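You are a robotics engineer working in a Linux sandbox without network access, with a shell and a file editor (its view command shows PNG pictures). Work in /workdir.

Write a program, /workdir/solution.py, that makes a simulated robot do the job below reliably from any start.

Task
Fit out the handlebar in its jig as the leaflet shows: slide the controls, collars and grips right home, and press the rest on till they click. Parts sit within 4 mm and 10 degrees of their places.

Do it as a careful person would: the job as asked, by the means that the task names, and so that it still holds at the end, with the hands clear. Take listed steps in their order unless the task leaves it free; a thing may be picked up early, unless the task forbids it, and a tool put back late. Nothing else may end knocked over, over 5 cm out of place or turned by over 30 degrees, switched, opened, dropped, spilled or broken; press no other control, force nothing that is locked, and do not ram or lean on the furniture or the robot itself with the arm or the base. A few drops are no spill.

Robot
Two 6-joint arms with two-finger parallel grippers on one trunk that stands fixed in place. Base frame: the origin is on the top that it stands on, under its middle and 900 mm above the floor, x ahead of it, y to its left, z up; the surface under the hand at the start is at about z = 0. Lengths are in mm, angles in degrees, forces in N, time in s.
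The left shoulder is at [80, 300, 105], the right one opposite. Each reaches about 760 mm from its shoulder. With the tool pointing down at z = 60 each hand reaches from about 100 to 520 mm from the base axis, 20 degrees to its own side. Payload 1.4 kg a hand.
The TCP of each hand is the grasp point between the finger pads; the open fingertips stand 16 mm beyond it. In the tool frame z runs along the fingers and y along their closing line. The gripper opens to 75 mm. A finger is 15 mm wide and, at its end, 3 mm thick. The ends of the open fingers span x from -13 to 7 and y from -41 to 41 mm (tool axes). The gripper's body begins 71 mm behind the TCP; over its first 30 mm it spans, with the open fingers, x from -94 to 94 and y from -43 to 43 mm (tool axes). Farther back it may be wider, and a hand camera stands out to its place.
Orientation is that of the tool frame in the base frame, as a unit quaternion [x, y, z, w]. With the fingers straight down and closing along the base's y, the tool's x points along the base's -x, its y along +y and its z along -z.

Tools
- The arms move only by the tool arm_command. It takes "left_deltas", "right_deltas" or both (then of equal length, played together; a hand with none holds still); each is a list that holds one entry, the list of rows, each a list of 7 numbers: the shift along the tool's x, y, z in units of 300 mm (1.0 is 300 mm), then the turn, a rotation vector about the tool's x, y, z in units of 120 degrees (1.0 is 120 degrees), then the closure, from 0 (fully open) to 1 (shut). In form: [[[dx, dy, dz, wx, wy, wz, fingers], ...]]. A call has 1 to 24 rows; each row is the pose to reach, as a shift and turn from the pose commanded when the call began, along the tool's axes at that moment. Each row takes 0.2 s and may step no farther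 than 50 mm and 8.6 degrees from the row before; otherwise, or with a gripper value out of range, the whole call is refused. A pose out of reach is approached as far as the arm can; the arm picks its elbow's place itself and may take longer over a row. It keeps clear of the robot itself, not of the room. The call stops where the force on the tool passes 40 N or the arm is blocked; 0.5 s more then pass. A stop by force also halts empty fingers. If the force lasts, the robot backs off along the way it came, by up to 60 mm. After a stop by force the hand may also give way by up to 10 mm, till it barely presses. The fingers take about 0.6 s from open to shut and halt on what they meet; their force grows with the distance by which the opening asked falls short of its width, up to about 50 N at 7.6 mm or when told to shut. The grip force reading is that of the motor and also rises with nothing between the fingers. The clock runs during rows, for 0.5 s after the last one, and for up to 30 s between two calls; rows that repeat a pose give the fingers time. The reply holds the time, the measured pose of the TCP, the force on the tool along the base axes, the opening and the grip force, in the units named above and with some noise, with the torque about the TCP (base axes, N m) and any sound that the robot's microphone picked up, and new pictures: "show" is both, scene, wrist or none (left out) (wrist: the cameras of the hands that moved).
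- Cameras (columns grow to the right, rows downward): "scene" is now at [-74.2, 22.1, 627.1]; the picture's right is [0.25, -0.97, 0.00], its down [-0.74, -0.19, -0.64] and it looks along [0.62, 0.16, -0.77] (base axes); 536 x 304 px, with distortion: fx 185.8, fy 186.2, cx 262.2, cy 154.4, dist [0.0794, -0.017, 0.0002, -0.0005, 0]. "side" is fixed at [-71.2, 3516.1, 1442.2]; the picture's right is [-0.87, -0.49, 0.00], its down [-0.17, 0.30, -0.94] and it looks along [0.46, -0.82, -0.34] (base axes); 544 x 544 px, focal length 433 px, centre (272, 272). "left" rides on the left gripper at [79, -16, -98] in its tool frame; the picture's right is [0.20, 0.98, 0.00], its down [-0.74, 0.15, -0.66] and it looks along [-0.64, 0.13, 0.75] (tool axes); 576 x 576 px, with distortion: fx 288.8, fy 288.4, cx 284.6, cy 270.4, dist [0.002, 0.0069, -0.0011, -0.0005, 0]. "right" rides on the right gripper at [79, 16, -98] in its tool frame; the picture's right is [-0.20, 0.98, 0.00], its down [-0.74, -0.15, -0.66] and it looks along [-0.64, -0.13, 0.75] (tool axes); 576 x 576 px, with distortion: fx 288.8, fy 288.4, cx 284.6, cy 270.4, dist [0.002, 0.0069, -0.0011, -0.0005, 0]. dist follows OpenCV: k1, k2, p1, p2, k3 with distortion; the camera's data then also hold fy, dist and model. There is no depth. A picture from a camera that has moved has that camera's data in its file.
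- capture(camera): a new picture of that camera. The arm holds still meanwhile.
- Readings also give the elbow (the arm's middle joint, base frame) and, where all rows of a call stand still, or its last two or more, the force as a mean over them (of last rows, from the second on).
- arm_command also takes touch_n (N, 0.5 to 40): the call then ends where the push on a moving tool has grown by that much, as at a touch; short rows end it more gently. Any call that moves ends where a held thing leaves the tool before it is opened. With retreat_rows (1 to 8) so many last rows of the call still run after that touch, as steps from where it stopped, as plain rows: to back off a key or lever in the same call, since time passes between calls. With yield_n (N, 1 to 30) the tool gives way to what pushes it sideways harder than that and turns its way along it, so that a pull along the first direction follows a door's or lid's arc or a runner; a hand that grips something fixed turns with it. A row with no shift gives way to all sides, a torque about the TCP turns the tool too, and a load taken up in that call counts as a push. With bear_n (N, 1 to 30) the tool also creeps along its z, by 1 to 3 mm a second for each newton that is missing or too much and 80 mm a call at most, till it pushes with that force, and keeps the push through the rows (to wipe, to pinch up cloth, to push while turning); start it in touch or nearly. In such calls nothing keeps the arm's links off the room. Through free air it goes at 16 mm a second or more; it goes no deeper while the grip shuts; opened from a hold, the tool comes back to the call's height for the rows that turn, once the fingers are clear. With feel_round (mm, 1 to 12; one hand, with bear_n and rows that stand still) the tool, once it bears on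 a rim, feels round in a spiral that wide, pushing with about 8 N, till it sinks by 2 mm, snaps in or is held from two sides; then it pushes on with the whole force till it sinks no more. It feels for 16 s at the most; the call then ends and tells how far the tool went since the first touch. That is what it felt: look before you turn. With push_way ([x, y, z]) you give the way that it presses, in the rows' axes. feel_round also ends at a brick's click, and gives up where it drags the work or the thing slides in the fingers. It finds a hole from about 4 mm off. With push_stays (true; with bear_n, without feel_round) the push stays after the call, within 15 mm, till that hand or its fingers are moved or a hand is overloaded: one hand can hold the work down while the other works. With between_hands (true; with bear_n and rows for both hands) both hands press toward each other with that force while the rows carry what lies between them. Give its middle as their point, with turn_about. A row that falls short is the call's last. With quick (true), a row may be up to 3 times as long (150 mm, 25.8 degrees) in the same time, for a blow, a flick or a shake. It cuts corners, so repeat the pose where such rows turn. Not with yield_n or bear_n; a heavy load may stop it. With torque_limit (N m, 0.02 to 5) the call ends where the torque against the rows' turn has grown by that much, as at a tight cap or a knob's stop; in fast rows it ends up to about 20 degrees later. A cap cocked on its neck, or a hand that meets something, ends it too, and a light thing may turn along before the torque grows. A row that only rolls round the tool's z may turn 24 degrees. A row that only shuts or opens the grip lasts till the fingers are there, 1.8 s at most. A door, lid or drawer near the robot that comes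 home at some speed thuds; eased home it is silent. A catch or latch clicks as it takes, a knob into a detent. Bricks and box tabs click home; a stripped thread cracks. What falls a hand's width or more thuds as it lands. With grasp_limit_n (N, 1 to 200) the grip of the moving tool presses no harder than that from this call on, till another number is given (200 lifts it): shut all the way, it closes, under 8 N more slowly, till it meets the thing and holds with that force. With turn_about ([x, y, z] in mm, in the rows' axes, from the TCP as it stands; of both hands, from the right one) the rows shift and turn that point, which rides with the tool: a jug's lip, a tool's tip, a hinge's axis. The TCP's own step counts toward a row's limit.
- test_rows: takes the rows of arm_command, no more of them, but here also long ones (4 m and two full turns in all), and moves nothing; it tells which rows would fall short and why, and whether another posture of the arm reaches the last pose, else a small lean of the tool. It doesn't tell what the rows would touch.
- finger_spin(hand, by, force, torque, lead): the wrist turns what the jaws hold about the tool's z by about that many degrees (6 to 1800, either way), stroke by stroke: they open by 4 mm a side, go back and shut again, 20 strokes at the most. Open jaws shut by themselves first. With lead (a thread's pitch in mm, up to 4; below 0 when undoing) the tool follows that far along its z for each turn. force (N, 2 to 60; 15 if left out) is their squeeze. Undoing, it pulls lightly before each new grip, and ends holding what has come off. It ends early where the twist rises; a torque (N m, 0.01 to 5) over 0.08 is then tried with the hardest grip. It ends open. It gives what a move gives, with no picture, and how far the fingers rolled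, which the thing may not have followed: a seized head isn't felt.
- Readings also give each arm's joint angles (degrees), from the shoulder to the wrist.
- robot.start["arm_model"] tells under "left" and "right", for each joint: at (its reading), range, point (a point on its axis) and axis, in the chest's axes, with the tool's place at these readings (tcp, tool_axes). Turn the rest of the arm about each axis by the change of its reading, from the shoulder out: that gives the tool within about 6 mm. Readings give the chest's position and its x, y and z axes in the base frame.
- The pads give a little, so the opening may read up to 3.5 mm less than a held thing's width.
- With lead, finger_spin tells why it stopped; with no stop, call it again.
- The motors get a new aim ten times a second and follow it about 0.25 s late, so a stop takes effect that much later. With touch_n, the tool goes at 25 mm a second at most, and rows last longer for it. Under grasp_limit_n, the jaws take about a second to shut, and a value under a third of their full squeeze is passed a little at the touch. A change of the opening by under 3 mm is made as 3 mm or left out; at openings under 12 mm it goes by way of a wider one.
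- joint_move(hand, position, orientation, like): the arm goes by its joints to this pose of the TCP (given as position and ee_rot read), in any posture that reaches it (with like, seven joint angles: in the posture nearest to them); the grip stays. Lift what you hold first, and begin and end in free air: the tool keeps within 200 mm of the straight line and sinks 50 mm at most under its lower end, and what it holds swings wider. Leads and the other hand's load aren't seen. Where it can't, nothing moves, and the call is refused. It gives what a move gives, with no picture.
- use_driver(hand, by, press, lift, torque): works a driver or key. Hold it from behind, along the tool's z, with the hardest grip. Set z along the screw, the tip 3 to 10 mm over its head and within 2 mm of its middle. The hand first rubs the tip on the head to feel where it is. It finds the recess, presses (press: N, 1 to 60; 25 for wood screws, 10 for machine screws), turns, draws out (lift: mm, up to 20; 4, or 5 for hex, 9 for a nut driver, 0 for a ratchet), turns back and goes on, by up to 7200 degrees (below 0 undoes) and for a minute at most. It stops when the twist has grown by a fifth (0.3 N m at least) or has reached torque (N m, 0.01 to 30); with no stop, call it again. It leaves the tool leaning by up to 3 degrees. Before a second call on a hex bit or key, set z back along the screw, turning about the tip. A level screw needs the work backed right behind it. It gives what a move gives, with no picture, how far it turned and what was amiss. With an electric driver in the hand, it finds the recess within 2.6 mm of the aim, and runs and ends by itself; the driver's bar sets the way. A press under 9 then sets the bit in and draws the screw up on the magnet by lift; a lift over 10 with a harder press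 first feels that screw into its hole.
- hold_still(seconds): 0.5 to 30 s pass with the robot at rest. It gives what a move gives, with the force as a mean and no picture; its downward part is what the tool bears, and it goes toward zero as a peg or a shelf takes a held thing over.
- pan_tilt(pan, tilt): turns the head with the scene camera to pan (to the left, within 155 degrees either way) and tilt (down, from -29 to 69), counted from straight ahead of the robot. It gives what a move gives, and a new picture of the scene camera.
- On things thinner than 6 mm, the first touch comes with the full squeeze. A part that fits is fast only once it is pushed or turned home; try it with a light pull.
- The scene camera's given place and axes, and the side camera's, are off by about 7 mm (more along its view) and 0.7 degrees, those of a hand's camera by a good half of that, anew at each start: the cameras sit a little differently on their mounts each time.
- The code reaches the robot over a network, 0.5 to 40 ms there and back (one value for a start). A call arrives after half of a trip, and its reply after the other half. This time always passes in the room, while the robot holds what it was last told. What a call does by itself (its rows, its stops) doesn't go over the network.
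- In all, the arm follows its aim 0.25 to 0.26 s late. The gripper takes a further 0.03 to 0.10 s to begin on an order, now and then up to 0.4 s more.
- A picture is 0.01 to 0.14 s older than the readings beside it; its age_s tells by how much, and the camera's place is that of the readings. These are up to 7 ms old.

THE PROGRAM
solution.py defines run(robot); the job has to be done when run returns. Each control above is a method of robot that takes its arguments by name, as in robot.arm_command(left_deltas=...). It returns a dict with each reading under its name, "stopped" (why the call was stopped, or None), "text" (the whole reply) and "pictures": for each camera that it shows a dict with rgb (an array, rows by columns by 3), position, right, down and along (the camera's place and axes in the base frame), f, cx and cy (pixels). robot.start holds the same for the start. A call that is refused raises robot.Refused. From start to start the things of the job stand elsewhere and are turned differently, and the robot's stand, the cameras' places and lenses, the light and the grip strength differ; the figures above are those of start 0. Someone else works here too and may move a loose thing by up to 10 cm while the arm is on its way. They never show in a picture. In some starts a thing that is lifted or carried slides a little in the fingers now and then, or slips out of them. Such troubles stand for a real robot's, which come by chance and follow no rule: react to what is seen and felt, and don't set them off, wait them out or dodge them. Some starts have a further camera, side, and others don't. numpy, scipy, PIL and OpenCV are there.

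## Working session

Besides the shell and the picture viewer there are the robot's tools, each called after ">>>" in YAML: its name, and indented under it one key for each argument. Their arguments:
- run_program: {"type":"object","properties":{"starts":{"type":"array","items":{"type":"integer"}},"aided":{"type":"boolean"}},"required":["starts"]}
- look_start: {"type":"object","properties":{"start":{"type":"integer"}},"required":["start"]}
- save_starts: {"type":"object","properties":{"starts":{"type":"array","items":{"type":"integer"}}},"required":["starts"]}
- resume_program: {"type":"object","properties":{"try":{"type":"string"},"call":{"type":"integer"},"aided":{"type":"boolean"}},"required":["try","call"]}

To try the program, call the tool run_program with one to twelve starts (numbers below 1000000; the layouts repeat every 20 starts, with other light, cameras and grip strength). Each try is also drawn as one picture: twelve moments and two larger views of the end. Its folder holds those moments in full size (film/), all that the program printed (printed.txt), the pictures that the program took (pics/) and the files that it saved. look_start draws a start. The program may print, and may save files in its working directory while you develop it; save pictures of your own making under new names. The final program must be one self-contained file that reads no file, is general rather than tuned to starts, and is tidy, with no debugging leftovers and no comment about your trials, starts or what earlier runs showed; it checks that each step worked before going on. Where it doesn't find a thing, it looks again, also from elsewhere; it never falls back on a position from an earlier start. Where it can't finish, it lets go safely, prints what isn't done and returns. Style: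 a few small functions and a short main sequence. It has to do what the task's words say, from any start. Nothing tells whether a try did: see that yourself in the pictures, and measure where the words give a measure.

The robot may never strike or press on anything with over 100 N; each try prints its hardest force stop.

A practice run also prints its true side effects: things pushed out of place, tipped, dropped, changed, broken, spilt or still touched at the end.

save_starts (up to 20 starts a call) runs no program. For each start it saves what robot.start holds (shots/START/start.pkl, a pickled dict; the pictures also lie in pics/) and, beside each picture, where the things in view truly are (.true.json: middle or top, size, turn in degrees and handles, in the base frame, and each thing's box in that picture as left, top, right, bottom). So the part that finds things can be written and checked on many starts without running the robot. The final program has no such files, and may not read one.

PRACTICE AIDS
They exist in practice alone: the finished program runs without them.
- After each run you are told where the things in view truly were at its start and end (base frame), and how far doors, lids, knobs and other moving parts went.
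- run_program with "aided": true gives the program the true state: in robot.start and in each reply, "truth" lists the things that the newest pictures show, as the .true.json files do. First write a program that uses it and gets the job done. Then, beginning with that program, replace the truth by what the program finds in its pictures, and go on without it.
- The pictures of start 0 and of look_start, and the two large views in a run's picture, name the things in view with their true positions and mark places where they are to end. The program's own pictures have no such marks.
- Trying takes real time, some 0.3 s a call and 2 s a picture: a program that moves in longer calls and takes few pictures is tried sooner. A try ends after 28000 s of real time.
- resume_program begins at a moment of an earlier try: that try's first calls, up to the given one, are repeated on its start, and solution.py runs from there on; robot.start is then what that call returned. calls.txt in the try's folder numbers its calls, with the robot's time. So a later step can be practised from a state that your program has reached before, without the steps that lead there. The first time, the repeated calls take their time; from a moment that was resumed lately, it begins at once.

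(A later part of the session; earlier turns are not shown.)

>>> run_program:
  starts: [1012,1013,1014,1015,1016,1017,1018,1019,1020,1021,1022,1023]

```text
start 1012: the program ran to its end; ended at 1371 s after 628 calls; force stops 0; side effects: none; picture: runs/038_start1012/film.png
truly, at the start (base frame, mm): brass bell middle [374.0, 212.0, 42.0], turned -90.0 degrees; hand brake lever middle [309.0, 340.0, 33.0], turned -90.0 degrees; light switch middle [381.0, 102.0, 35.0], turned -90.0 degrees; thumb throttle middle [310.0, -200.0, 33.0], turned -90.0 degrees; grip collar middle [240.0, 308.0, 28.0], turned 162.0 degrees; ribbed grip middle [382.0, 358.0, 28.0], turned 180.0 degrees; grip collar middle [240.0, -204.0, 28.0], turned -5.0 degrees; ribbed grip middle [382.0, -254.0, 28.0], turned -180.0 degrees; bar end cap middle [240.0, 356.0, 28.0], turned 174.0 degrees; bar end cap middle [240.0, -252.0, 28.0], turned 174.0 degrees; speed display middle [378.0, 158.0, 19.0], turned -90.0 degrees; display cover middle [308.0, -276.0, 21.0], turned -90.0 degrees; power key middle [360.0, -174.0, 20.0], turned -90.0 degrees; front lamp middle [379.0, 267.0, 32.0], turned -90.0 degrees; turn signal middle [336.0, -142.0, 24.0], turned -90.0 degrees; turn signal middle [388.0, -142.0, 24.0], turned -90.0 degrees
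truly, at the end (base frame, mm): brass bell middle [247.0, 135.0, 98.0], turned -90.0 degrees; hand brake lever middle [268.0, 202.0, 87.0], turned -89.0 degrees; light switch middle [244.0, 5.0, 90.0], turned -91.0 degrees; thumb throttle middle [239.0, -13.0, 89.0], turned -91.0 degrees; grip collar middle [251.0, 168.0, 93.0], turned -1.0 degrees; ribbed grip middle [252.0, 223.0, 93.0], turned -1.0 degrees; grip collar middle [249.0, -27.0, 93.0], turned -1.0 degrees; ribbed grip middle [248.0, -82.0, 93.0], turned -1.0 degrees; bar end cap middle [253.0, 280.0, 94.0], turned 165.0 degrees; bar end cap middle [247.0, -139.0, 94.0], turned -2.0 degrees; speed display middle [256.0, 70.0, 113.0], turned -91.0 degrees; display cover middle [256.0, 70.0, 115.0], turned -91.0 degrees; power key middle [210.0, 71.0, 114.0], turned -91.0 degrees; front lamp middle [318.0, 69.0, 110.0], turned -91.0 degrees; turn signal middle [318.0, 111.0, 102.0], turned -91.0 degrees; turn signal middle [317.0, 27.0, 102.0], turned -92.0 degrees
Setback: the hand met something on its way.
Setback: the hand met something on its way.
All parts are fitted.

start 1013: the program ran to its end; ended at 1419 s after 665 calls; force stops 0; side effects: none; picture: runs/038_start1013/film.png
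truly, at the start (base frame, mm): brass bell middle [374.0, 212.0, 42.0], turned -90.0 degrees; hand brake lever middle [309.0, 340.0, 33.0], turned -90.0 degrees; light switch middle [381.0, 102.0, 35.0], turned -90.0 degrees; thumb throttle middle [310.0, -200.0, 33.0], turned -90.0 degrees; grip collar middle [240.0, 308.0, 28.0], turned 162.0 degrees; ribbed grip middle [382.0, 358.0, 28.0], turned 180.0 degrees; grip collar middle [240.0, -204.0, 28.0], turned -5.0 degrees; ribbed grip middle [382.0, -254.0, 28.0], turned -180.0 degrees; bar end cap middle [240.0, 356.0, 28.0], turned 174.0 degrees; bar end cap middle [240.0, -252.0, 28.0], turned 174.0 degrees; speed display middle [378.0, 158.0, 19.0], turned -90.0 degrees; display cover middle [308.0, -276.0, 21.0], turned -90.0 degrees; power key middle [360.0, -174.0, 20.0], turned -90.0 degrees; front lamp middle [379.0, 267.0, 32.0], turned -90.0 degrees; turn signal middle [336.0, -142.0, 24.0], turned -90.0 degrees; turn signal middle [388.0, -142.0, 24.0], turned -90.0 degrees
truly, at the end (base frame, mm): brass bell middle [247.0, 135.0, 98.0], turned -91.0 degrees; hand brake lever middle [268.0, 202.0, 87.0], turned -89.0 degrees; light switch middle [245.0, 5.0, 90.0], turned -91.0 degrees; thumb throttle middle [239.0, -13.0, 89.0], turned -91.0 degrees; grip collar middle [251.0, 168.0, 93.0], turned -2.0 degrees; ribbed grip middle [252.0, 223.0, 93.0], turned -1.0 degrees; grip collar middle [249.0, -27.0, 93.0], turned -1.0 degrees; ribbed grip middle [248.0, -82.0, 93.0], turned -1.0 degrees; bar end cap middle [253.0, 280.0, 94.0], turned 177.0 degrees; bar end cap middle [247.0, -139.0, 94.0], turned -1.0 degrees; speed display middle [256.0, 70.0, 113.0], turned -91.0 degrees; display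 cover middle [256.0, 70.0, 115.0], turned -91.0 degrees; power key middle [210.0, 71.0, 114.0], turned -90.0 degrees; front lamp middle [318.0, 69.0, 110.0], turned -92.0 degrees; turn signal middle [318.0, 111.0, 102.0], turned -91.0 degrees; turn signal middle [317.0, 27.0, 102.0], turned -90.0 degrees
Setback: the throttle does not go on.
Setback: the throttle does not go on.
All parts are fitted.

start 1014: the program ran to its end; ended at 1397 s after 640 calls; force stops 0; side effects: none; picture: runs/038_start1014/film.png
truly, at the start (base frame, mm): brass bell middle [374.0, 212.0, 42.0], turned -90.0 degrees; hand brake lever middle [309.0, 340.0, 33.0], turned -90.0 degrees; light switch middle [381.0, 102.0, 35.0], turned -90.0 degrees; thumb throttle middle [310.0, -200.0, 33.0], turned -90.0 degrees; grip collar middle [240.0, 308.0, 28.0], turned 162.0 degrees; ribbed grip middle [382.0, 358.0, 28.0], turned 180.0 degrees; grip collar middle [240.0, -204.0, 28.0], turned -5.0 degrees; ribbed grip middle [382.0, -254.0, 28.0], turned -180.0 degrees; bar end cap middle [240.0, 356.0, 28.0], turned 174.0 degrees; bar end cap middle [240.0, -252.0, 28.0], turned 174.0 degrees; speed display middle [378.0, 158.0, 19.0], turned -90.0 degrees; display cover middle [308.0, -276.0, 21.0], turned -90.0 degrees; power key middle [360.0, -174.0, 20.0], turned -90.0 degrees; front lamp middle [379.0, 267.0, 32.0], turned -90.0 degrees; turn signal middle [336.0, -142.0, 24.0], turned -90.0 degrees; turn signal middle [388.0, -142.0, 24.0], turned -90.0 degrees
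truly, at the end (base frame, mm): brass bell middle [248.0, 135.0, 98.0], turned -91.0 degrees; hand brake lever middle [268.0, 201.0, 87.0], turned -89.0 degrees; light switch middle [244.0, 5.0, 90.0], turned -91.0 degrees; thumb throttle middle [239.0, -13.0, 89.0], turned -91.0 degrees; grip collar middle [251.0, 168.0, 93.0], turned 0.0 degrees; ribbed grip middle [252.0, 223.0, 93.0], turned 0.0 degrees; grip collar middle [249.0, -27.0, 93.0], turned -1.0 degrees; ribbed grip middle [248.0, -83.0, 93.0], turned -1.0 degrees; bar end cap middle [253.0, 279.0, 94.0], turned 1.0 degrees; bar end cap middle [247.0, -139.0, 94.0], turned -1.0 degrees; speed display middle [256.0, 70.0, 113.0], turned -91.0 degrees; display cover middle [256.0, 70.0, 115.0], turned -91.0 degrees; power key middle [210.0, 71.0, 114.0], turned -91.0 degrees; front lamp middle [318.0, 69.0, 110.0], turned -91.0 degrees; turn signal middle [318.0, 111.0, 102.0], turned -91.0 degrees; turn signal middle [316.0, 27.0, 102.0], turned -93.0 degrees
truly, parts that move: wheel hub bearing slides from 0 (shut) to 7 (open) mm: 0 at the start, 0 to 0 on the way, 0 at the end
All parts are fitted.

start 1015: the program ran to its end; ended at 1298 s after 595 calls; force stops 0; side effects: none; picture: runs/038_start1015/film.png
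truly, at the start (base frame, mm): brass bell middle [374.0, 212.0, 42.0], turned -90.0 degrees; hand brake lever middle [309.0, 340.0, 33.0], turned -90.0 degrees; light switch middle [381.0, 102.0, 35.0], turned -90.0 degrees; thumb throttle middle [310.0, -200.0, 33.0], turned -90.0 degrees; grip collar middle [240.0, 308.0, 28.0], turned 162.0 degrees; ribbed grip middle [382.0, 358.0, 28.0], turned 180.0 degrees; grip collar middle [240.0, -204.0, 28.0], turned -5.0 degrees; ribbed grip middle [382.0, -254.0, 28.0], turned -180.0 degrees; bar end cap middle [240.0, 356.0, 28.0], turned 174.0 degrees; bar end cap middle [240.0, -252.0, 28.0], turned 174.0 degrees; speed display middle [378.0, 158.0, 19.0], turned -90.0 degrees; display cover middle [308.0, -276.0, 21.0], turned -90.0 degrees; power key middle [360.0, -174.0, 20.0], turned -90.0 degrees; front lamp middle [379.0, 267.0, 32.0], turned -90.0 degrees; turn signal middle [336.0, -142.0, 24.0], turned -90.0 degrees; turn signal middle [388.0, -142.0, 24.0], turned -90.0 degrees
truly, at the end (base frame, mm): brass bell middle [247.0, 135.0, 98.0], turned -91.0 degrees; hand brake lever middle [268.0, 202.0, 87.0], turned -89.0 degrees; light switch middle [244.0, 5.0, 90.0], turned -91.0 degrees; thumb throttle middle [239.0, -13.0, 89.0], turned -91.0 degrees; grip collar middle [251.0, 168.0, 93.0], turned -1.0 degrees; ribbed grip middle [252.0, 223.0, 93.0], turned -1.0 degrees; grip collar middle [249.0, -27.0, 93.0], turned -1.0 degrees; ribbed grip middle [248.0, -82.0, 93.0], turned -1.0 degrees; bar end cap middle [252.0, 280.0, 94.0], turned 28.0 degrees; bar end cap middle [248.0, -139.0, 94.0], turned 180.0 degrees; speed display middle [256.0, 70.0, 113.0], turned -91.0 degrees; display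 cover middle [256.0, 70.0, 115.0], turned -91.0 degrees; power key middle [210.0, 71.0, 114.0], turned -91.0 degrees; front lamp middle [317.0, 69.0, 110.0], turned -91.0 degrees; turn signal middle [317.0, 111.0, 102.0], turned -90.0 degrees; turn signal middle [316.0, 27.0, 102.0], turned -91.0 degrees
truly, parts that move: wheel hub bearing slides from 0 (shut) to 7 (open) mm: 0 at the start, 0 to 0 on the way, 0 at the end; crimp press sliding table slides from 0 (shut) to 120 (open) mm: 120 at the start, 120 to 120 on the way, 120 at the end
All parts are fitted.

start 1016: the program ran to its end; ended at 810 s after 352 calls; force stops 0; side effects: none; picture: runs/038_start1016/film.png
truly, at the start (base frame, mm): brass bell middle [374.0, 212.0, 42.0], turned -90.0 degrees; hand brake lever middle [309.0, 340.0, 33.0], turned -90.0 degrees; light switch middle [381.0, 102.0, 35.0], turned -90.0 degrees; thumb throttle middle [310.0, -200.0, 33.0], turned -90.0 degrees; grip collar middle [240.0, 308.0, 28.0], turned 162.0 degrees; ribbed grip middle [382.0, 358.0, 28.0], turned 180.0 degrees; grip collar middle [240.0, -204.0, 28.0], turned -5.0 degrees; ribbed grip middle [382.0, -254.0, 28.0], turned -180.0 degrees; bar end cap middle [240.0, 356.0, 28.0], turned 174.0 degrees; bar end cap middle [240.0, -252.0, 28.0], turned 174.0 degrees; speed display middle [378.0, 158.0, 19.0], turned -90.0 degrees; display cover middle [308.0, -276.0, 21.0], turned -90.0 degrees; power key middle [360.0, -174.0, 20.0], turned -90.0 degrees; front lamp middle [379.0, 267.0, 32.0], turned -90.0 degrees; turn signal middle [336.0, -142.0, 24.0], turned -90.0 degrees; turn signal middle [388.0, -142.0, 24.0], turned -90.0 degrees
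truly, at the end (base frame, mm): brass bell middle [246.0, 135.0, 98.0], turned -90.0 degrees; hand brake lever middle [315.0, 336.0, 37.0], turned -92.0 degrees; light switch middle [245.0, 5.0, 90.0], turned -90.0 degrees; thumb throttle middle [240.0, -13.0, 89.0], turned -90.0 degrees; grip collar middle [240.0, 308.0, 28.0], turned 167.0 degrees; ribbed grip middle [382.0, 358.0, 29.0], turned 180.0 degrees; grip collar middle [240.0, -204.0, 28.0], turned 0.0 degrees; ribbed grip middle [382.0, -254.0, 28.0], turned -180.0 degrees; bar end cap middle [240.0, 356.0, 28.0], turned 166.0 degrees; bar end cap middle [240.0, -252.0, 28.0], turned 139.0 degrees; speed display middle [378.0, 158.0, 19.0], turned -90.0 degrees; display cover middle [308.0, -276.0, 21.0], turned -90.0 degrees; power key middle [360.0, -174.0, 20.0], turned -90.0 degrees; front lamp middle [379.0, 267.0, 32.0], turned -90.0 degrees; turn signal middle [336.0, -142.0, 24.0], turned -90.0 degrees; turn signal middle [388.0, -142.0, 24.0], turned -90.0 degrees
Setback: the hand was stopped.
Setback: the brake lever is not where it was.
Setback: the brake lever is not where it was.
Setback: the brake lever is not where it was.
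Setback: there is no room to take the brake lever.
Setback: there is no room to take the brake lever.
Giving up: the brake lever could not be found.
Not fitted: brake lever, right collar, left collar, right grip, left grip, right end cap, left end cap, display, cover, key, lamp, right signal, left signal

start 1017: the program ran to its end; ended at 1366 s after 622 calls; force stops 0; side effects: none; picture: runs/038_start1017/film.png
truly, at the start (base frame, mm): brass bell middle [374.0, 212.0, 42.0], turned -90.0 degrees; hand brake lever middle [309.0, 340.0, 33.0], turned -90.0 degrees; light switch middle [381.0, 102.0, 35.0], turned -90.0 degrees; thumb throttle middle [310.0, -200.0, 33.0], turned -90.0 degrees; grip collar middle [240.0, 308.0, 28.0], turned 162.0 degrees; ribbed grip middle [382.0, 358.0, 28.0], turned 180.0 degrees; ribbed grip middle [382.0, -254.0, 28.0], turned -180.0 degrees; bar end cap middle [240.0, 356.0, 28.0], turned 174.0 degrees; speed display middle [378.0, 158.0, 19.0], turned -90.0 degrees; display cover middle [308.0, -276.0, 21.0], turned -90.0 degrees; power key middle [360.0, -174.0, 20.0], turned -90.0 degrees; front lamp middle [379.0, 267.0, 32.0], turned -90.0 degrees; turn signal middle [336.0, -142.0, 24.0], turned -90.0 degrees; turn signal middle [388.0, -142.0, 24.0], turned -90.0 degrees; crimp press sliding table middle [540.0, -360.0, 38.0], slid to 120.0 (shut 0.0, open 120.0); wheel hub bearing middle [320.0, -470.0, 41.0], slid to 0.0 (shut 0.0, open 7.0)
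truly, at the end (base frame, mm): brass bell middle [247.0, 135.0, 98.0], turned -91.0 degrees; hand brake lever middle [268.0, 202.0, 87.0], turned -89.0 degrees; grip collar middle [251.0, 168.0, 93.0], turned -5.0 degrees; ribbed grip middle [252.0, 223.0, 93.0], turned -1.0 degrees; ribbed grip middle [248.0, -82.0, 93.0], turned -1.0 degrees; bar end cap middle [247.0, -139.0, 94.0], turned -2.0 degrees; speed display middle [256.0, 70.0, 113.0], turned -91.0 degrees; display cover middle [256.0, 70.0, 115.0], turned -91.0 degrees; front lamp middle [318.0, 69.0, 110.0], turned -91.0 degrees; turn signal middle [318.0, 111.0, 102.0], turned -92.0 degrees; wheel hub bearing middle [320.0, -470.0, 41.0], slid to 0.0 (shut 0.0, open 7.0); wheel hub middle [320.0, -470.0, 19.0], turned 0.0 degrees; wheel hub bearing middle [260.0, -560.0, 41.0], slid to 0.0 (shut 0.0, open 7.0); wheel hub middle [260.0, -560.0, 19.0], turned 0.0 degrees; bare handlebar middle [265.0, 70.0, 68.0], turned -91.0 degrees; green t-shirt middle [63.0, -604.0, 34.0], its own corners (two of the hem, then the upper outer ends) [[71.0, -684.0, 2.0], [59.0, -612.0, 1.0], [161.0, -555.0, 1.0], [-13.0, -658.0, 1.0]], the middle of its top edge [87.0, -517.0, 8.0], 20% lying open
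truly, parts that move: crimp press sliding table slides from 0 (shut) to 120 (open) mm: 120 at the start, 120 to 120 on the way, 120 at the end; wheel hub bearing slides from 0 (shut) to 7 (open) mm: 0 at the start, 0 to 0 on the way, 0 at the end; pack charger mode dial turns from 0 (shut) to 120 (open) degrees: 0 at the start, 0 to 0 on the way, 0 at the end; programmer pin clamp turns from 0 (shut) to 100 (open) degrees: 100 at the start, 100 to 100 on the way, 100 at the end; service bench left top drawer slides from 0 (shut) to 368 (open) mm: 0 at the start, 0 to 0 on the way, 0 at the end; pack charger start button slides from 0 (shut) to 3 (open) mm: -0 at the start, -0 to -0 on the way, -0 at the end; programmer start button slides from 0 (shut) to 3 (open) mm: -0 at the start, -0 to -0 on the way, -0 at the end
All parts are fitted.

start 1018: the program ran to its end; ended at 1318 s after 605 calls; force stops 0; side effects: none; picture: runs/038_start1018/film.png
truly, at the start (base frame, mm): brass bell middle [374.0, 212.0, 42.0], turned -90.0 degrees; hand brake lever middle [309.0, 340.0, 33.0], turned -90.0 degrees; light switch middle [381.0, 102.0, 35.0], turned -90.0 degrees; thumb throttle middle [310.0, -200.0, 33.0], turned -90.0 degrees; grip collar middle [240.0, 308.0, 28.0], turned 162.0 degrees; ribbed grip middle [382.0, 358.0, 28.0], turned 180.0 degrees; grip collar middle [240.0, -204.0, 28.0], turned -5.0 degrees; ribbed grip middle [382.0, -254.0, 28.0], turned -180.0 degrees; bar end cap middle [240.0, 356.0, 28.0], turned 174.0 degrees; bar end cap middle [240.0, -252.0, 28.0], turned 174.0 degrees; speed display middle [378.0, 158.0, 19.0], turned -90.0 degrees; display cover middle [308.0, -276.0, 21.0], turned -90.0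 degrees; power key middle [360.0, -174.0, 20.0], turned -90.0 degrees; front lamp middle [379.0, 267.0, 32.0], turned -90.0 degrees; turn signal middle [336.0, -142.0, 24.0], turned -90.0 degrees; turn signal middle [388.0, -142.0, 24.0], turned -90.0 degrees
truly, at the end (base frame, mm): brass bell middle [247.0, 135.0, 98.0], turned -90.0 degrees; hand brake lever middle [267.0, 202.0, 87.0], turned -89.0 degrees; light switch middle [245.0, 5.0, 90.0], turned -90.0 degrees; thumb throttle middle [239.0, -13.0, 89.0], turned -90.0 degrees; grip collar middle [251.0, 168.0, 93.0], turned 179.0 degrees; ribbed grip middle [251.0, 223.0, 93.0], turned 179.0 degrees; grip collar middle [249.0, -27.0, 93.0], turned -1.0 degrees; ribbed grip middle [249.0, -82.0, 93.0], turned -1.0 degrees; bar end cap middle [251.0, 280.0, 94.0], turned 177.0 degrees; bar end cap middle [249.0, -139.0, 94.0], turned -1.0 degrees; speed display middle [256.0, 70.0, 113.0], turned -91.0 degrees; display cover middle [256.0, 70.0, 115.0], turned -90.0 degrees; power key middle [210.0, 70.0, 114.0], turned -91.0 degrees; front lamp middle [318.0, 70.0, 110.0], turned -90.0 degrees; turn signal middle [317.0, 112.0, 102.0], turned -90.0 degrees; turn signal middle [317.0, 28.0, 102.0], turned -90.0 degrees
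All parts are fitted.

start 1019: the program ran to its end; ended at 1331 s after 604 calls; force stops 0; side effects: none; picture: runs/038_start1019/film.png
truly, at the start (base frame, mm): brass bell middle [374.0, 212.0, 42.0], turned -90.0 degrees; hand brake lever middle [309.0, 340.0, 33.0], turned -90.0 degrees; light switch middle [381.0, 102.0, 35.0], turned -90.0 degrees; thumb throttle middle [310.0, -200.0, 33.0], turned -90.0 degrees; grip collar middle [240.0, 308.0, 28.0], turned 162.0 degrees; ribbed grip middle [382.0, 358.0, 28.0], turned 180.0 degrees; grip collar middle [240.0, -204.0, 28.0], turned -5.0 degrees; ribbed grip middle [382.0, -254.0, 28.0], turned -180.0 degrees; bar end cap middle [240.0, 356.0, 28.0], turned 174.0 degrees; bar end cap middle [240.0, -252.0, 28.0], turned 174.0 degrees; speed display middle [378.0, 158.0, 19.0], turned -90.0 degrees; display cover middle [308.0, -276.0, 21.0], turned -90.0 degrees; power key middle [360.0, -174.0, 20.0], turned -90.0 degrees; front lamp middle [379.0, 267.0, 32.0], turned -90.0 degrees; turn signal middle [336.0, -142.0, 24.0], turned -90.0 degrees; turn signal middle [388.0, -142.0, 24.0], turned -90.0 degrees
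truly, at the end (base frame, mm): brass bell middle [247.0, 135.0, 98.0], turned -91.0 degrees; hand brake lever middle [268.0, 201.0, 87.0], turned -89.0 degrees; light switch middle [244.0, 5.0, 90.0], turned -91.0 degrees; thumb throttle middle [239.0, -13.0, 89.0], turned -91.0 degrees; grip collar middle [251.0, 168.0, 93.0], turned 179.0 degrees; ribbed grip middle [252.0, 222.0, 93.0], turned 179.0 degrees; grip collar middle [249.0, -27.0, 93.0], turned -1.0 degrees; ribbed grip middle [248.0, -83.0, 93.0], turned -1.0 degrees; bar end cap middle [253.0, 279.0, 94.0], turned 178.0 degrees; bar end cap middle [247.0, -140.0, 94.0], turned -1.0 degrees; speed display middle [256.0, 69.0, 113.0], turned -91.0 degrees; display cover middle [256.0, 69.0, 115.0], turned -91.0 degrees; power key middle [210.0, 70.0, 114.0], turned -90.0 degrees; front lamp middle [318.0, 69.0, 110.0], turned -92.0 degrees; turn signal middle [318.0, 111.0, 102.0], turned -90.0 degrees; turn signal middle [317.0, 27.0, 102.0], turned -90.0 degrees
Setback: the hand does not get to the light switch.
All parts are fitted.

start 1020: the program ran to its end; ended at 1342 s after 615 calls; force stops 0; side effects: none; picture: runs/038_start1020/film.png
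truly, at the start (base frame, mm): brass bell middle [374.0, 212.0, 42.0], turned -90.0 degrees; hand brake lever middle [309.0, 340.0, 33.0], turned -90.0 degrees; light switch middle [381.0, 102.0, 35.0], turned -90.0 degrees; thumb throttle middle [310.0, -200.0, 33.0], turned -90.0 degrees; grip collar middle [240.0, 308.0, 28.0], turned 162.0 degrees; ribbed grip middle [382.0, 358.0, 28.0], turned 180.0 degrees; grip collar middle [240.0, -204.0, 28.0], turned -5.0 degrees; ribbed grip middle [382.0, -254.0, 28.0], turned -180.0 degrees; bar end cap middle [240.0, 356.0, 28.0], turned 174.0 degrees; bar end cap middle [240.0, -252.0, 28.0], turned 174.0 degrees; speed display middle [378.0, 158.0, 19.0], turned -90.0 degrees; display cover middle [308.0, -276.0, 21.0], turned -90.0 degrees; power key middle [360.0, -174.0, 20.0], turned -90.0 degrees; front lamp middle [379.0, 267.0, 32.0], turned -90.0 degrees; turn signal middle [336.0, -142.0, 24.0], turned -90.0 degrees; turn signal middle [388.0, -142.0, 24.0], turned -90.0 degrees
truly, at the end (base frame, mm): brass bell middle [247.0, 135.0, 98.0], turned -91.0 degrees; hand brake lever middle [268.0, 201.0, 87.0], turned -89.0 degrees; light switch middle [245.0, 5.0, 90.0], turned -91.0 degrees; thumb throttle middle [239.0, -13.0, 89.0], turned -91.0 degrees; grip collar middle [252.0, 168.0, 93.0], turned 173.0 degrees; ribbed grip middle [252.0, 223.0, 93.0], turned 179.0 degrees; grip collar middle [249.0, -27.0, 93.0], turned -1.0 degrees; ribbed grip middle [248.0, -83.0, 93.0], turned -1.0 degrees; bar end cap middle [253.0, 280.0, 94.0], turned 178.0 degrees; bar end cap middle [247.0, -139.0, 94.0], turned -1.0 degrees; speed display middle [256.0, 70.0, 113.0], turned -91.0 degrees; display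 cover middle [256.0, 70.0, 115.0], turned -91.0 degrees; power key middle [210.0, 71.0, 114.0], turned -90.0 degrees; front lamp middle [318.0, 69.0, 110.0], turned -91.0 degrees; turn signal middle [318.0, 111.0, 102.0], turned -90.0 degrees; turn signal middle [317.0, 27.0, 102.0], turned -91.0 degrees
All parts are fitted.

start 1021: the program ran to its end; ended at 1327 s after 614 calls; force stops 0; side effects: none; picture: runs/038_start1021/film.png
truly, at the start (base frame, mm): brass bell middle [374.0, 212.0, 42.0], turned -90.0 degrees; hand brake lever middle [309.0, 340.0, 33.0], turned -90.0 degrees; light switch middle [381.0, 102.0, 35.0], turned -90.0 degrees; thumb throttle middle [310.0, -200.0, 33.0], turned -90.0 degrees; grip collar middle [240.0, 308.0, 28.0], turned 162.0 degrees; ribbed grip middle [382.0, 358.0, 28.0], turned 180.0 degrees; grip collar middle [240.0, -204.0, 28.0], turned -5.0 degrees; ribbed grip middle [382.0, -254.0, 28.0], turned -180.0 degrees; bar end cap middle [240.0, 356.0, 28.0], turned 174.0 degrees; bar end cap middle [240.0, -252.0, 28.0], turned 174.0 degrees; speed display middle [378.0, 158.0, 19.0], turned -90.0 degrees; display cover middle [308.0, -276.0, 21.0], turned -90.0 degrees; power key middle [360.0, -174.0, 20.0], turned -90.0 degrees; front lamp middle [379.0, 267.0, 32.0], turned -90.0 degrees; turn signal middle [336.0, -142.0, 24.0], turned -90.0 degrees; turn signal middle [388.0, -142.0, 24.0], turned -90.0 degrees
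truly, at the end (base frame, mm): brass bell middle [247.0, 135.0, 98.0], turned -90.0 degrees; hand brake lever middle [268.0, 202.0, 87.0], turned -89.0 degrees; light switch middle [244.0, 5.0, 90.0], turned -91.0 degrees; thumb throttle middle [239.0, -13.0, 89.0], turned -91.0 degrees; grip collar middle [251.0, 168.0, 93.0], turned 0.0 degrees; ribbed grip middle [252.0, 223.0, 93.0], turned -1.0 degrees; grip collar middle [249.0, -27.0, 93.0], turned -1.0 degrees; ribbed grip middle [248.0, -82.0, 93.0], turned -1.0 degrees; bar end cap middle [253.0, 280.0, 94.0], turned 178.0 degrees; bar end cap middle [247.0, -139.0, 94.0], turned -4.0 degrees; speed display middle [256.0, 70.0, 113.0], turned -91.0 degrees; display cover middle [256.0, 70.0, 115.0], turned -91.0 degrees; power key middle [210.0, 71.0, 114.0], turned -91.0 degrees; front lamp middle [317.0, 69.0, 110.0], turned -92.0 degrees; turn signal middle [316.0, 27.0, 102.0], turned -91.0 degrees; turn signal middle [317.0, 111.0, 102.0], turned -90.0 degrees
All parts are fitted.

start 1022: the program ran to its end; ended at 1347 s after 614 calls; force stops 0; side effects: none; picture: runs/038_start1022/film.png
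truly, at the start (base frame, mm): brass bell middle [374.0, 212.0, 42.0], turned -90.0 degrees; hand brake lever middle [309.0, 340.0, 33.0], turned -90.0 degrees; light switch middle [381.0, 102.0, 35.0], turned -90.0 degrees; thumb throttle middle [310.0, -200.0, 33.0], turned -90.0 degrees; grip collar middle [240.0, 308.0, 28.0], turned 162.0 degrees; ribbed grip middle [382.0, 358.0, 28.0], turned 180.0 degrees; ribbed grip middle [382.0, -254.0, 28.0], turned -180.0 degrees; bar end cap middle [240.0, 356.0, 28.0], turned 174.0 degrees; speed display middle [378.0, 158.0, 19.0], turned -90.0 degrees; display cover middle [308.0, -276.0, 21.0], turned -90.0 degrees; power key middle [360.0, -174.0, 20.0], turned -90.0 degrees; front lamp middle [379.0, 267.0, 32.0], turned -90.0 degrees; turn signal middle [336.0, -142.0, 24.0], turned -90.0 degrees; turn signal middle [388.0, -142.0, 24.0], turned -90.0 degrees; crimp press sliding table middle [540.0, -360.0, 38.0], slid to 120.0 (shut 0.0, open 120.0); wheel hub bearing middle [320.0, -470.0, 41.0], slid to 0.0 (shut 0.0, open 7.0)
truly, at the end (base frame, mm): brass bell middle [247.0, 135.0, 98.0], turned -90.0 degrees; hand brake lever middle [268.0, 201.0, 87.0], turned -89.0 degrees; grip collar middle [251.0, 168.0, 93.0], turned 1.0 degrees; ribbed grip middle [252.0, 223.0, 93.0], turned 0.0 degrees; ribbed grip middle [248.0, -82.0, 93.0], turned -1.0 degrees; bar end cap middle [247.0, -139.0, 94.0], turned 180.0 degrees; speed display middle [256.0, 70.0, 113.0], turned -91.0 degrees; display cover middle [256.0, 70.0, 115.0], turned -91.0 degrees; front lamp middle [317.0, 69.0, 110.0], turned -91.0 degrees; turn signal middle [318.0, 111.0, 102.0], turned -91.0 degrees; wheel hub bearing middle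 [320.0, -470.0, 41.0], slid to 0.0 (shut 0.0, open 7.0); wheel hub middle [320.0, -470.0, 19.0], turned 0.0 degrees; wheel hub bearing middle [260.0, -560.0, 41.0], slid to 0.0 (shut 0.0, open 7.0); wheel hub middle [260.0, -560.0, 19.0], turned 0.0 degrees; bare handlebar middle [265.0, 70.0, 68.0], turned -91.0 degrees; green t-shirt middle [63.0, -604.0, 34.0], its own corners (two of the hem, then the upper outer ends) [[71.0, -684.0, 2.0], [59.0, -612.0, 1.0], [161.0, -555.0, 1.0], [-13.0, -658.0, 1.0]], the middle of its top edge [87.0, -517.0, 8.0], 20% lying open
truly, parts that move: crimp press sliding table slides from 0 (shut) to 120 (open) mm: 120 at the start, 120 to 120 on the way, 120 at the end; wheel hub bearing slides from 0 (shut) to 7 (open) mm: 0 at the start, 0 to 0 on the way, 0 at the end; pack charger mode dial turns from 0 (shut) to 120 (open) degrees: 0 at the start, 0 to 0 on the way, 0 at the end; programmer pin clamp turns from 0 (shut) to 100 (open) degrees: 100 at the start, 100 to 100 on the way, 100 at the end; service bench left top drawer slides from 0 (shut) to 368 (open) mm: 0 at the start, 0 to 0 on the way, 0 at the end; pack charger start button slides from 0 (shut) to 3 (open) mm: -0 at the start, -0 to -0 on the way, -0 at the end; crimp press ram slides from 0 (shut) to 36 (open) mm: -0 at the start, -0 to -0 on the way, -0 at the end; programmer start button slides from 0 (shut) to 3 (open) mm: -0 at the start, -0 to -0 on the way, -0 at the end
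Setback: the hand does not get to the left signal.
All parts are fitted.

start 1023: the program ran to its end; ended at 1357 s after 633 calls; force stops 0; side effects: none; picture: runs/038_start1023/film.png
truly, at the start (base frame, mm): brass bell middle [374.0, 212.0, 42.0], turned -90.0 degrees; hand brake lever middle [309.0, 340.0, 33.0], turned -90.0 degrees; light switch middle [381.0, 102.0, 35.0], turned -90.0 degrees; thumb throttle middle [310.0, -200.0, 33.0], turned -90.0 degrees; grip collar middle [240.0, 308.0, 28.0], turned 162.0 degrees; ribbed grip middle [382.0, 358.0, 28.0], turned 180.0 degrees; grip collar middle [240.0, -204.0, 28.0], turned -5.0 degrees; ribbed grip middle [382.0, -254.0, 28.0], turned -180.0 degrees; bar end cap middle [240.0, 356.0, 28.0], turned 174.0 degrees; bar end cap middle [240.0, -252.0, 28.0], turned 174.0 degrees; speed display middle [378.0, 158.0, 19.0], turned -90.0 degrees; display cover middle [308.0, -276.0, 21.0], turned -90.0 degrees; power key middle [360.0, -174.0, 20.0], turned -90.0 degrees; front lamp middle [379.0, 267.0, 32.0], turned -90.0 degrees; turn signal middle [336.0, -142.0, 24.0], turned -90.0 degrees; turn signal middle [388.0, -142.0, 24.0], turned -90.0 degrees
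truly, at the end (base frame, mm): brass bell middle [247.0, 135.0, 98.0], turned -91.0 degrees; hand brake lever middle [268.0, 202.0, 87.0], turned -89.0 degrees; light switch middle [245.0, 5.0, 90.0], turned -91.0 degrees; thumb throttle middle [239.0, -13.0, 89.0], turned -91.0 degrees; grip collar middle [251.0, 168.0, 93.0], turned 0.0 degrees; ribbed grip middle [252.0, 223.0, 93.0], turned -1.0 degrees; grip collar middle [249.0, -27.0, 93.0], turned -1.0 degrees; ribbed grip middle [248.0, -82.0, 93.0], turned -1.0 degrees; bar end cap middle [253.0, 280.0, 94.0], turned 178.0 degrees; bar end cap middle [247.0, -139.0, 94.0], turned -1.0 degrees; speed display middle [256.0, 70.0, 113.0], turned -91.0 degrees; display cover middle [256.0, 70.0, 115.0], turned -91.0 degrees; power key middle [210.0, 71.0, 114.0], turned -90.0 degrees; front lamp middle [318.0, 69.0, 110.0], turned -91.0 degrees; turn signal middle [318.0, 111.0, 102.0], turned -91.0 degrees; turn signal middle [316.0, 27.0, 102.0], turned -91.0 degrees
Setback: the hand was stopped.
All parts are fitted.
```

```bash
cd /workdir; cat /tmp/t111.txt; cat dev/idx.py | head -30; grep -n -i "stop" runs/038_start1016/calls.txt | head; tail -5 runs/038_start1016/calls.txt
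```

```text
143 bell 1 err [-4.1  0.1  0.3] tilt 11/14 m 55 [69] [(53, 11), (48, 14), (40, 14), (39, 15)] t 4 24
143 right collar 2 err [ 0.3 -0.4  0.9] tilt 90/90 m 39 [74, 76] [(38, 89), (38, 90), (36, 89), (36, 89)] t 4 28
143 key 4 err [-0.9  0.3  2. ] tilt 177/0 m 18 [86, 84, 100] [(18, 2), (17, 177), (17, 177), (16, 177)] t 12 70
143 left end cap 5 err [0.4 0.3 1.1] tilt 89/90 m 34 [65, 91, 76] [(33, 89), (33, 89), (33, 89), (32, 89)] t 85 161
143 right signal 1 err [ 3.6  3.  -3.3] tilt 12/0 m 21 [97] [(20, 6), (20, 14), (20, 7), (19, 7)] t 4 19
143 right end cap 4 err [-0.4 -0.7  1.6] tilt 158/157 m 43 [79, 74, 68] [(41, 158), (40, 158), (39, 158), (38, 158)] t 8 32
143 left collar 3 err [ 0.7 -0.5  0.1] tilt 89/90 m 23 [69, 76, 70] [(21, 91), (21, 88), (20, 91), (19, 88)] t 6 27
143 left signal 3 err [-0.9  2.3  0.8] tilt 75/66 m 21 [94, 97, 95] [(19, 64), (18, 69), (18, 62), (16, 68)] t 7 14
143 brake lever 5 err [-2.4  0.5 -1.6] tilt 35/35 m 47 [52, 72, 57] [(3, 20), (0, 44), (-3, 25), (-7, 120)] t 39 40
144 bell 1 err [ 0.7 -3.2  3.9] tilt 81/81 m 19 [70] [(18, 133), (14, 122), (14, 81), (11, 87)] t 2 19
144 right collar 4 err [-0.1 -0.   0.3] tilt 90/90 m 35 [77, 77, 66] [(34, 90), (33, 89), (33, 90), (32, 89)] t 7 30
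144 left end cap 4 err [-1.3 -1.2 -0.3] tilt 90/90 m 34 [72, 71, 66] [(32, 90), (32, 89), (31, 89), (31, 89)] t 10 29
144 right signal 4 err [-0.2 -0.1  1.3] tilt 4/0 m 19 [97, 88, 100] [(18, 3), (18, 2), (17, 3), (17, 1)] t 10 16
144 right end cap 2 err [-1.3  1.5  2.2] tilt 151/155 m 34 [86, 49] [(31, 151), (31, 151), (30, 151), (30, 151)] t 4 25
144 left collar 4 err [-2.6 -0.4 -0.9] tilt 166/165 m 42 [85, 88, 73] [(41, 13), (41, 166), (40, 13), (38, 13)] t 9 37
144 brake lever 5 err [-4.3 -3.1 12.1] tilt 45/38 m 23 [51, 45, 53] [(16, 22), (10, 36), (8, 54), (-2, 123)] t 35 35
144 lamp 5 err [ 42.5 -70.5  -8.1] tilt 26/165 m 4 [52, 46, 40] [(3, 0), (2, 60), (0, 8), (-1, 34)] t 10 28
145 right collar 4 err [0.7 0.5 1.2] tilt 161/160 m 48 [80, 86, 85] [(45, 18), (45, 161), (44, 18), (44, 19)] t 9 28
145 left end cap 5 err [0.4 0.3 0.9] tilt 179/180 m 54 [77, 87, 90] [(52, 179), (52, 179), (51, 179), (50, 179)] t 13 29
145 right signal 3 err [-104.8  -32.    -3.3] tilt 12/90 m 10 [100, 100, 90] [(9, 7), (9, 6), (9, 8), (8, 8)] t 5 17
145 right end cap 4 err [-1.2 -1.9  3.4] tilt 127/126 m 23 [70, 80, 55] [(22, 126), (22, 126), (21, 126), (21, 126)] t 7 24
145 left collar 3 err [ 0.7 -0.6 -0.8] tilt 92/90 m 26 [78, 75, 69] [(25, 92), (25, 88), (23, 87), (22, 87)] t 6 25
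145 brake lever 5 err [-1.4  1.4 -0.6] tilt 16/15 m 62 [51, 73, 72] [(-3, 150), (-10, 68), (-11, 43), (-15, 52)] t 35 40
146 bell 3 err [-1.3 -0.1 -0. ] tilt 1/0 m 54 [74, 75, 75] [(52, 0), (51, 0), (51, 0), (50, 0)] t 9 35
146 right collar 3 err [ 0.5  0.4 -0.5] tilt 90/90 m 37 [79, 70, 79] [(36, 90), (36, 89), (36, 90), (33, 89)] t 7 35
146 left end cap 4 err [-1.6 -2.   0.7] tilt 150/150 m 42 [78, 68, 80] [(41, 150), (41, 150), (40, 150), (38, 150)] t 9 29
146 right signal 2 err [ 1.   0.9 -0.9] tilt 7/0 m 16 [84, 80] [(15, 7), (14, 7), (12, 8), (12, 13)] t 4 16
146 right end cap 4 err [ 0.2 -1.1  1.4] tilt 90/90 m 36 [85, 85, 64] [(35, 89), (34, 89), (33, 89), (33, 89)] t 7 28
146 left collar 3 err [-2.4  0.5  1.4] tilt 23/160 m 30 [82, 68, 77] [(30, 157), (28, 157), (28, 22), (28, 157)] t 5 24
146 left signal 3 err [ 2.5  1.4 -0.9] tilt 2/0 m 15 [82, 82, 74] [(14, 4), (14, 7), (14, 2), (14, 7)] t 9 19
146 brake lever 5 err [-2.3  1.   0.1] tilt 21/20 m 42 [44, 57, 69] [(20, 9), (7, 6), (0, 52), (-3, 46)] t 28 35
147 bell 5 err [ 0.1 -0.1 -0.3] tilt 82/82 m 74 [75, 65, 75] [(73, 82), (73, 82), (72, 82), (71, 82)] t 11 35
147 right collar 2 err [0.2 1.1 1.1] tilt 90/90 m 37 [69, 78] [(36, 90), (32, 89), (32, 89), (31, 90)] t 4 28
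147 left end cap 4 err [ 0.2 -0.4  1.1] tilt 158/159 m 56 [82, 82, 84] [(54, 158), (54, 158), (53, 158), (51, 156)] t 8 28
147 right signal 2 err [ 1.2  2.2 -0.8] tilt 90/90 m 12 [90, 0] [(11, 89), (11, 90), (11, 89), (10, 89)] t 5 14
147 right end cap 4 err [-0.3 -0.9  1.9] tilt 90/90 m 25 [69, 71, 58] [(24, 90), (24, 89), (22, 89), (22, 89)] t 8 27
147 left collar 3 err [ 0.9 -2.   0. ] tilt 154/154 m 36 [99, 64, 79] [(35, 154), (35, 154), (34, 154), (34, 153)] t 5 23
147 left signal 3 err [67.7 79.7  0.4] tilt 142/180 m 4 [58, 0, 77] [(3, 16), (2, 72), (1, 145), (0, 26)] t 7 11
147 brake lever 5 err [0.5 1.1 0.6] tilt 39/40 m 60 [80, 65, 52] [(7, 25), (-1, 33), (-3, 130), (-4, 156)] t 36 41
# idx.py run lo hi : picture file numbers with the calls (1-s looks) they belong to, by order
import sys,glob,os
d='/workdir/runs/'+sys.argv[1]; F=sorted(glob.glob(d+'/pics/*.png'),key=lambda f:int(os.path.basename(f).split('_')[0]))[4:]
print(' '.join(os.path.basename(f).replace('_left.png','L').replace('_right.png','R') for f in F[int(sys.argv[2]):int(sys.argv[3]) or None]))
348 803.6 s joint_move
349 804.7 s arm_command
350 807.0 s arm_command
351 808.6 s arm_command
352 810.2 s arm_command
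```

View /workdir/runs/038_start1016/film.png

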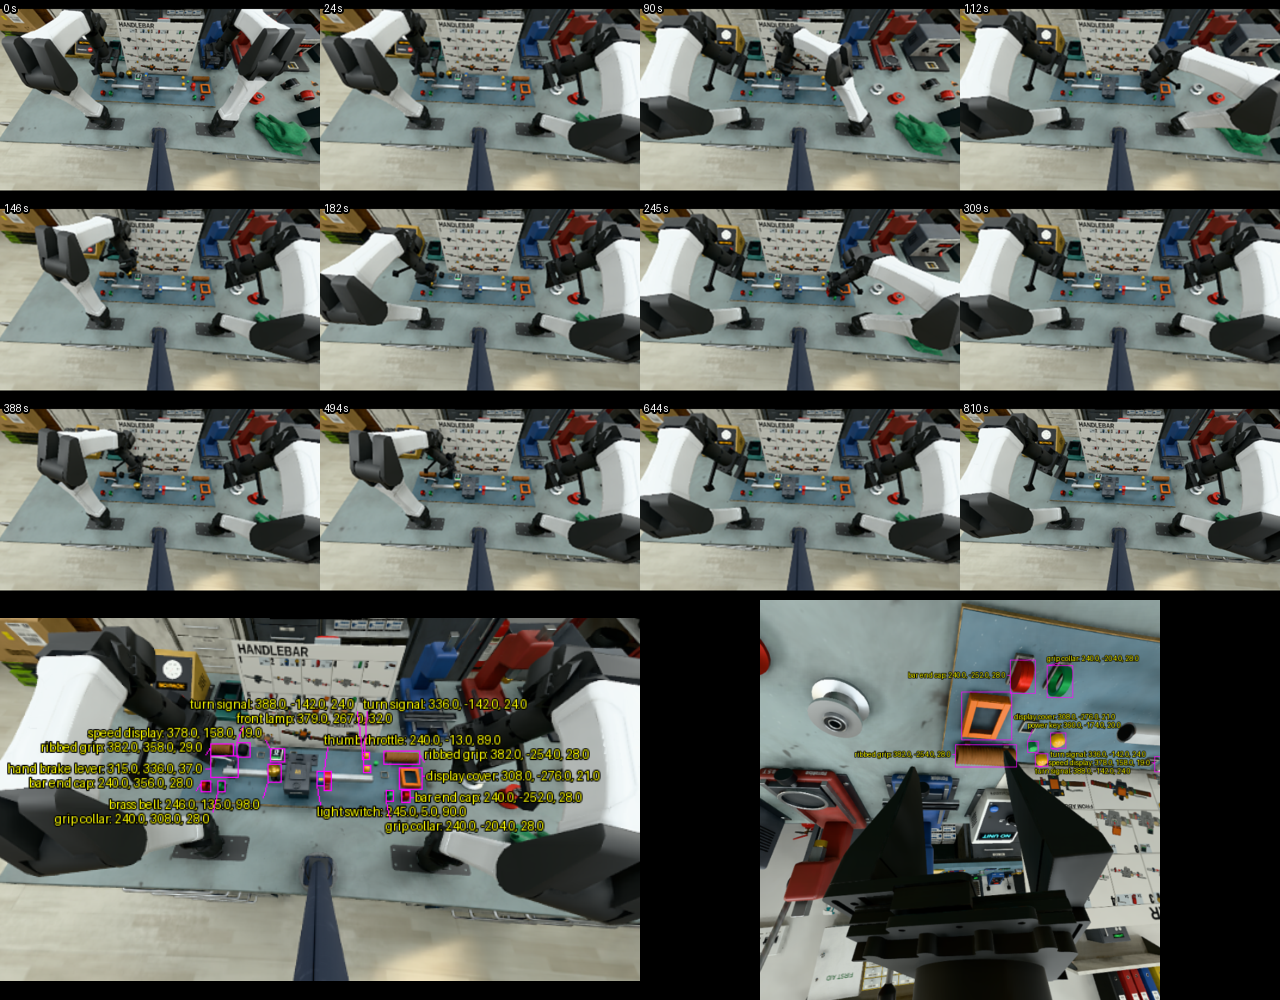

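```bash
cd /workdir; export OMP_NUM_THREADS=1 OPENBLAS_NUM_THREADS=1; python dev/idx.py 038_start1016 45 0; cat dev/mo.py; cat runs/038_start1016/printed.txt; head -3 runs/038_start1016/calls.txt
```

```text
141R 143R 148R 152R 154R 156R 158R 162L 164L 166L 168L 172L 174L 176L 179L 184L 190R 192R 194R 196R 199L 202L 204L 206L 210L 216R 218R 220R 223R 226L 228L 230L 232L 236L 242R 244R 246R 248R 252L 254L 256L 258L 262L 268R 270R 272R 274R 278L 280L 282L 284L 292R 294R 296R 298R 301L 303L 305L 307L 311R 313R 315R 317R 320L 322L 325L 327L 335R 337R 339R 341R 344L 346L 348L 350L 354R 356R 358R 360R 363L 365L 367L 369L 373R 375R 377R 379R 382L 384L 386L 388L
# mo.py out scale cols run:call ... : plain montage of the program's pictures (turned upright)
import sys,glob,cv2,numpy as np
out,sc,cols=sys.argv[1],float(sys.argv[2]),int(sys.argv[3]); T=[]
for a in sys.argv[4:]:
    r,c=a.split(':'); f=glob.glob(f'/workdir/runs/{r}/pics/{int(c):03d}_*.png')[0]
    im=cv2.resize(cv2.imread(f)[::-1,::-1],None,fx=sc,fy=sc,interpolation=cv2.INTER_AREA); cv2.putText(im,r[-4:]+':'+c,(2,14),0,0.5,(0,255,255)); T.append(im)
while len(T)%cols: T.append(T[0]*0)
cv2.imwrite(out,np.vstack([np.hstack(T[i:i+cols]) for i in range(0,len(T),cols)]))
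Setback: the hand was stopped.
Setback: the brake lever is not where it was.
Setback: the brake lever is not where it was.
Setback: the brake lever is not where it was.
Setback: there is no room to take the brake lever.
Setback: there is no room to take the brake lever.
Giving up: the brake lever could not be found.
Not fitted: brake lever, right collar, left collar, right grip, left grip, right end cap, left end cap, display, cover, key, lamp, right signal, left signal
1 3.2 s arm_command
2 6.2 s arm_command
3 7.1 s arm_command
```

```bash
cd /workdir; export OMP_NUM_THREADS=1 OPENBLAS_NUM_THREADS=1; python dev/mo.py /tmp/a.png 0.66 4 038_start1016:{172,174,176,179,184,210,236,262}
```

```text
(no output)
```

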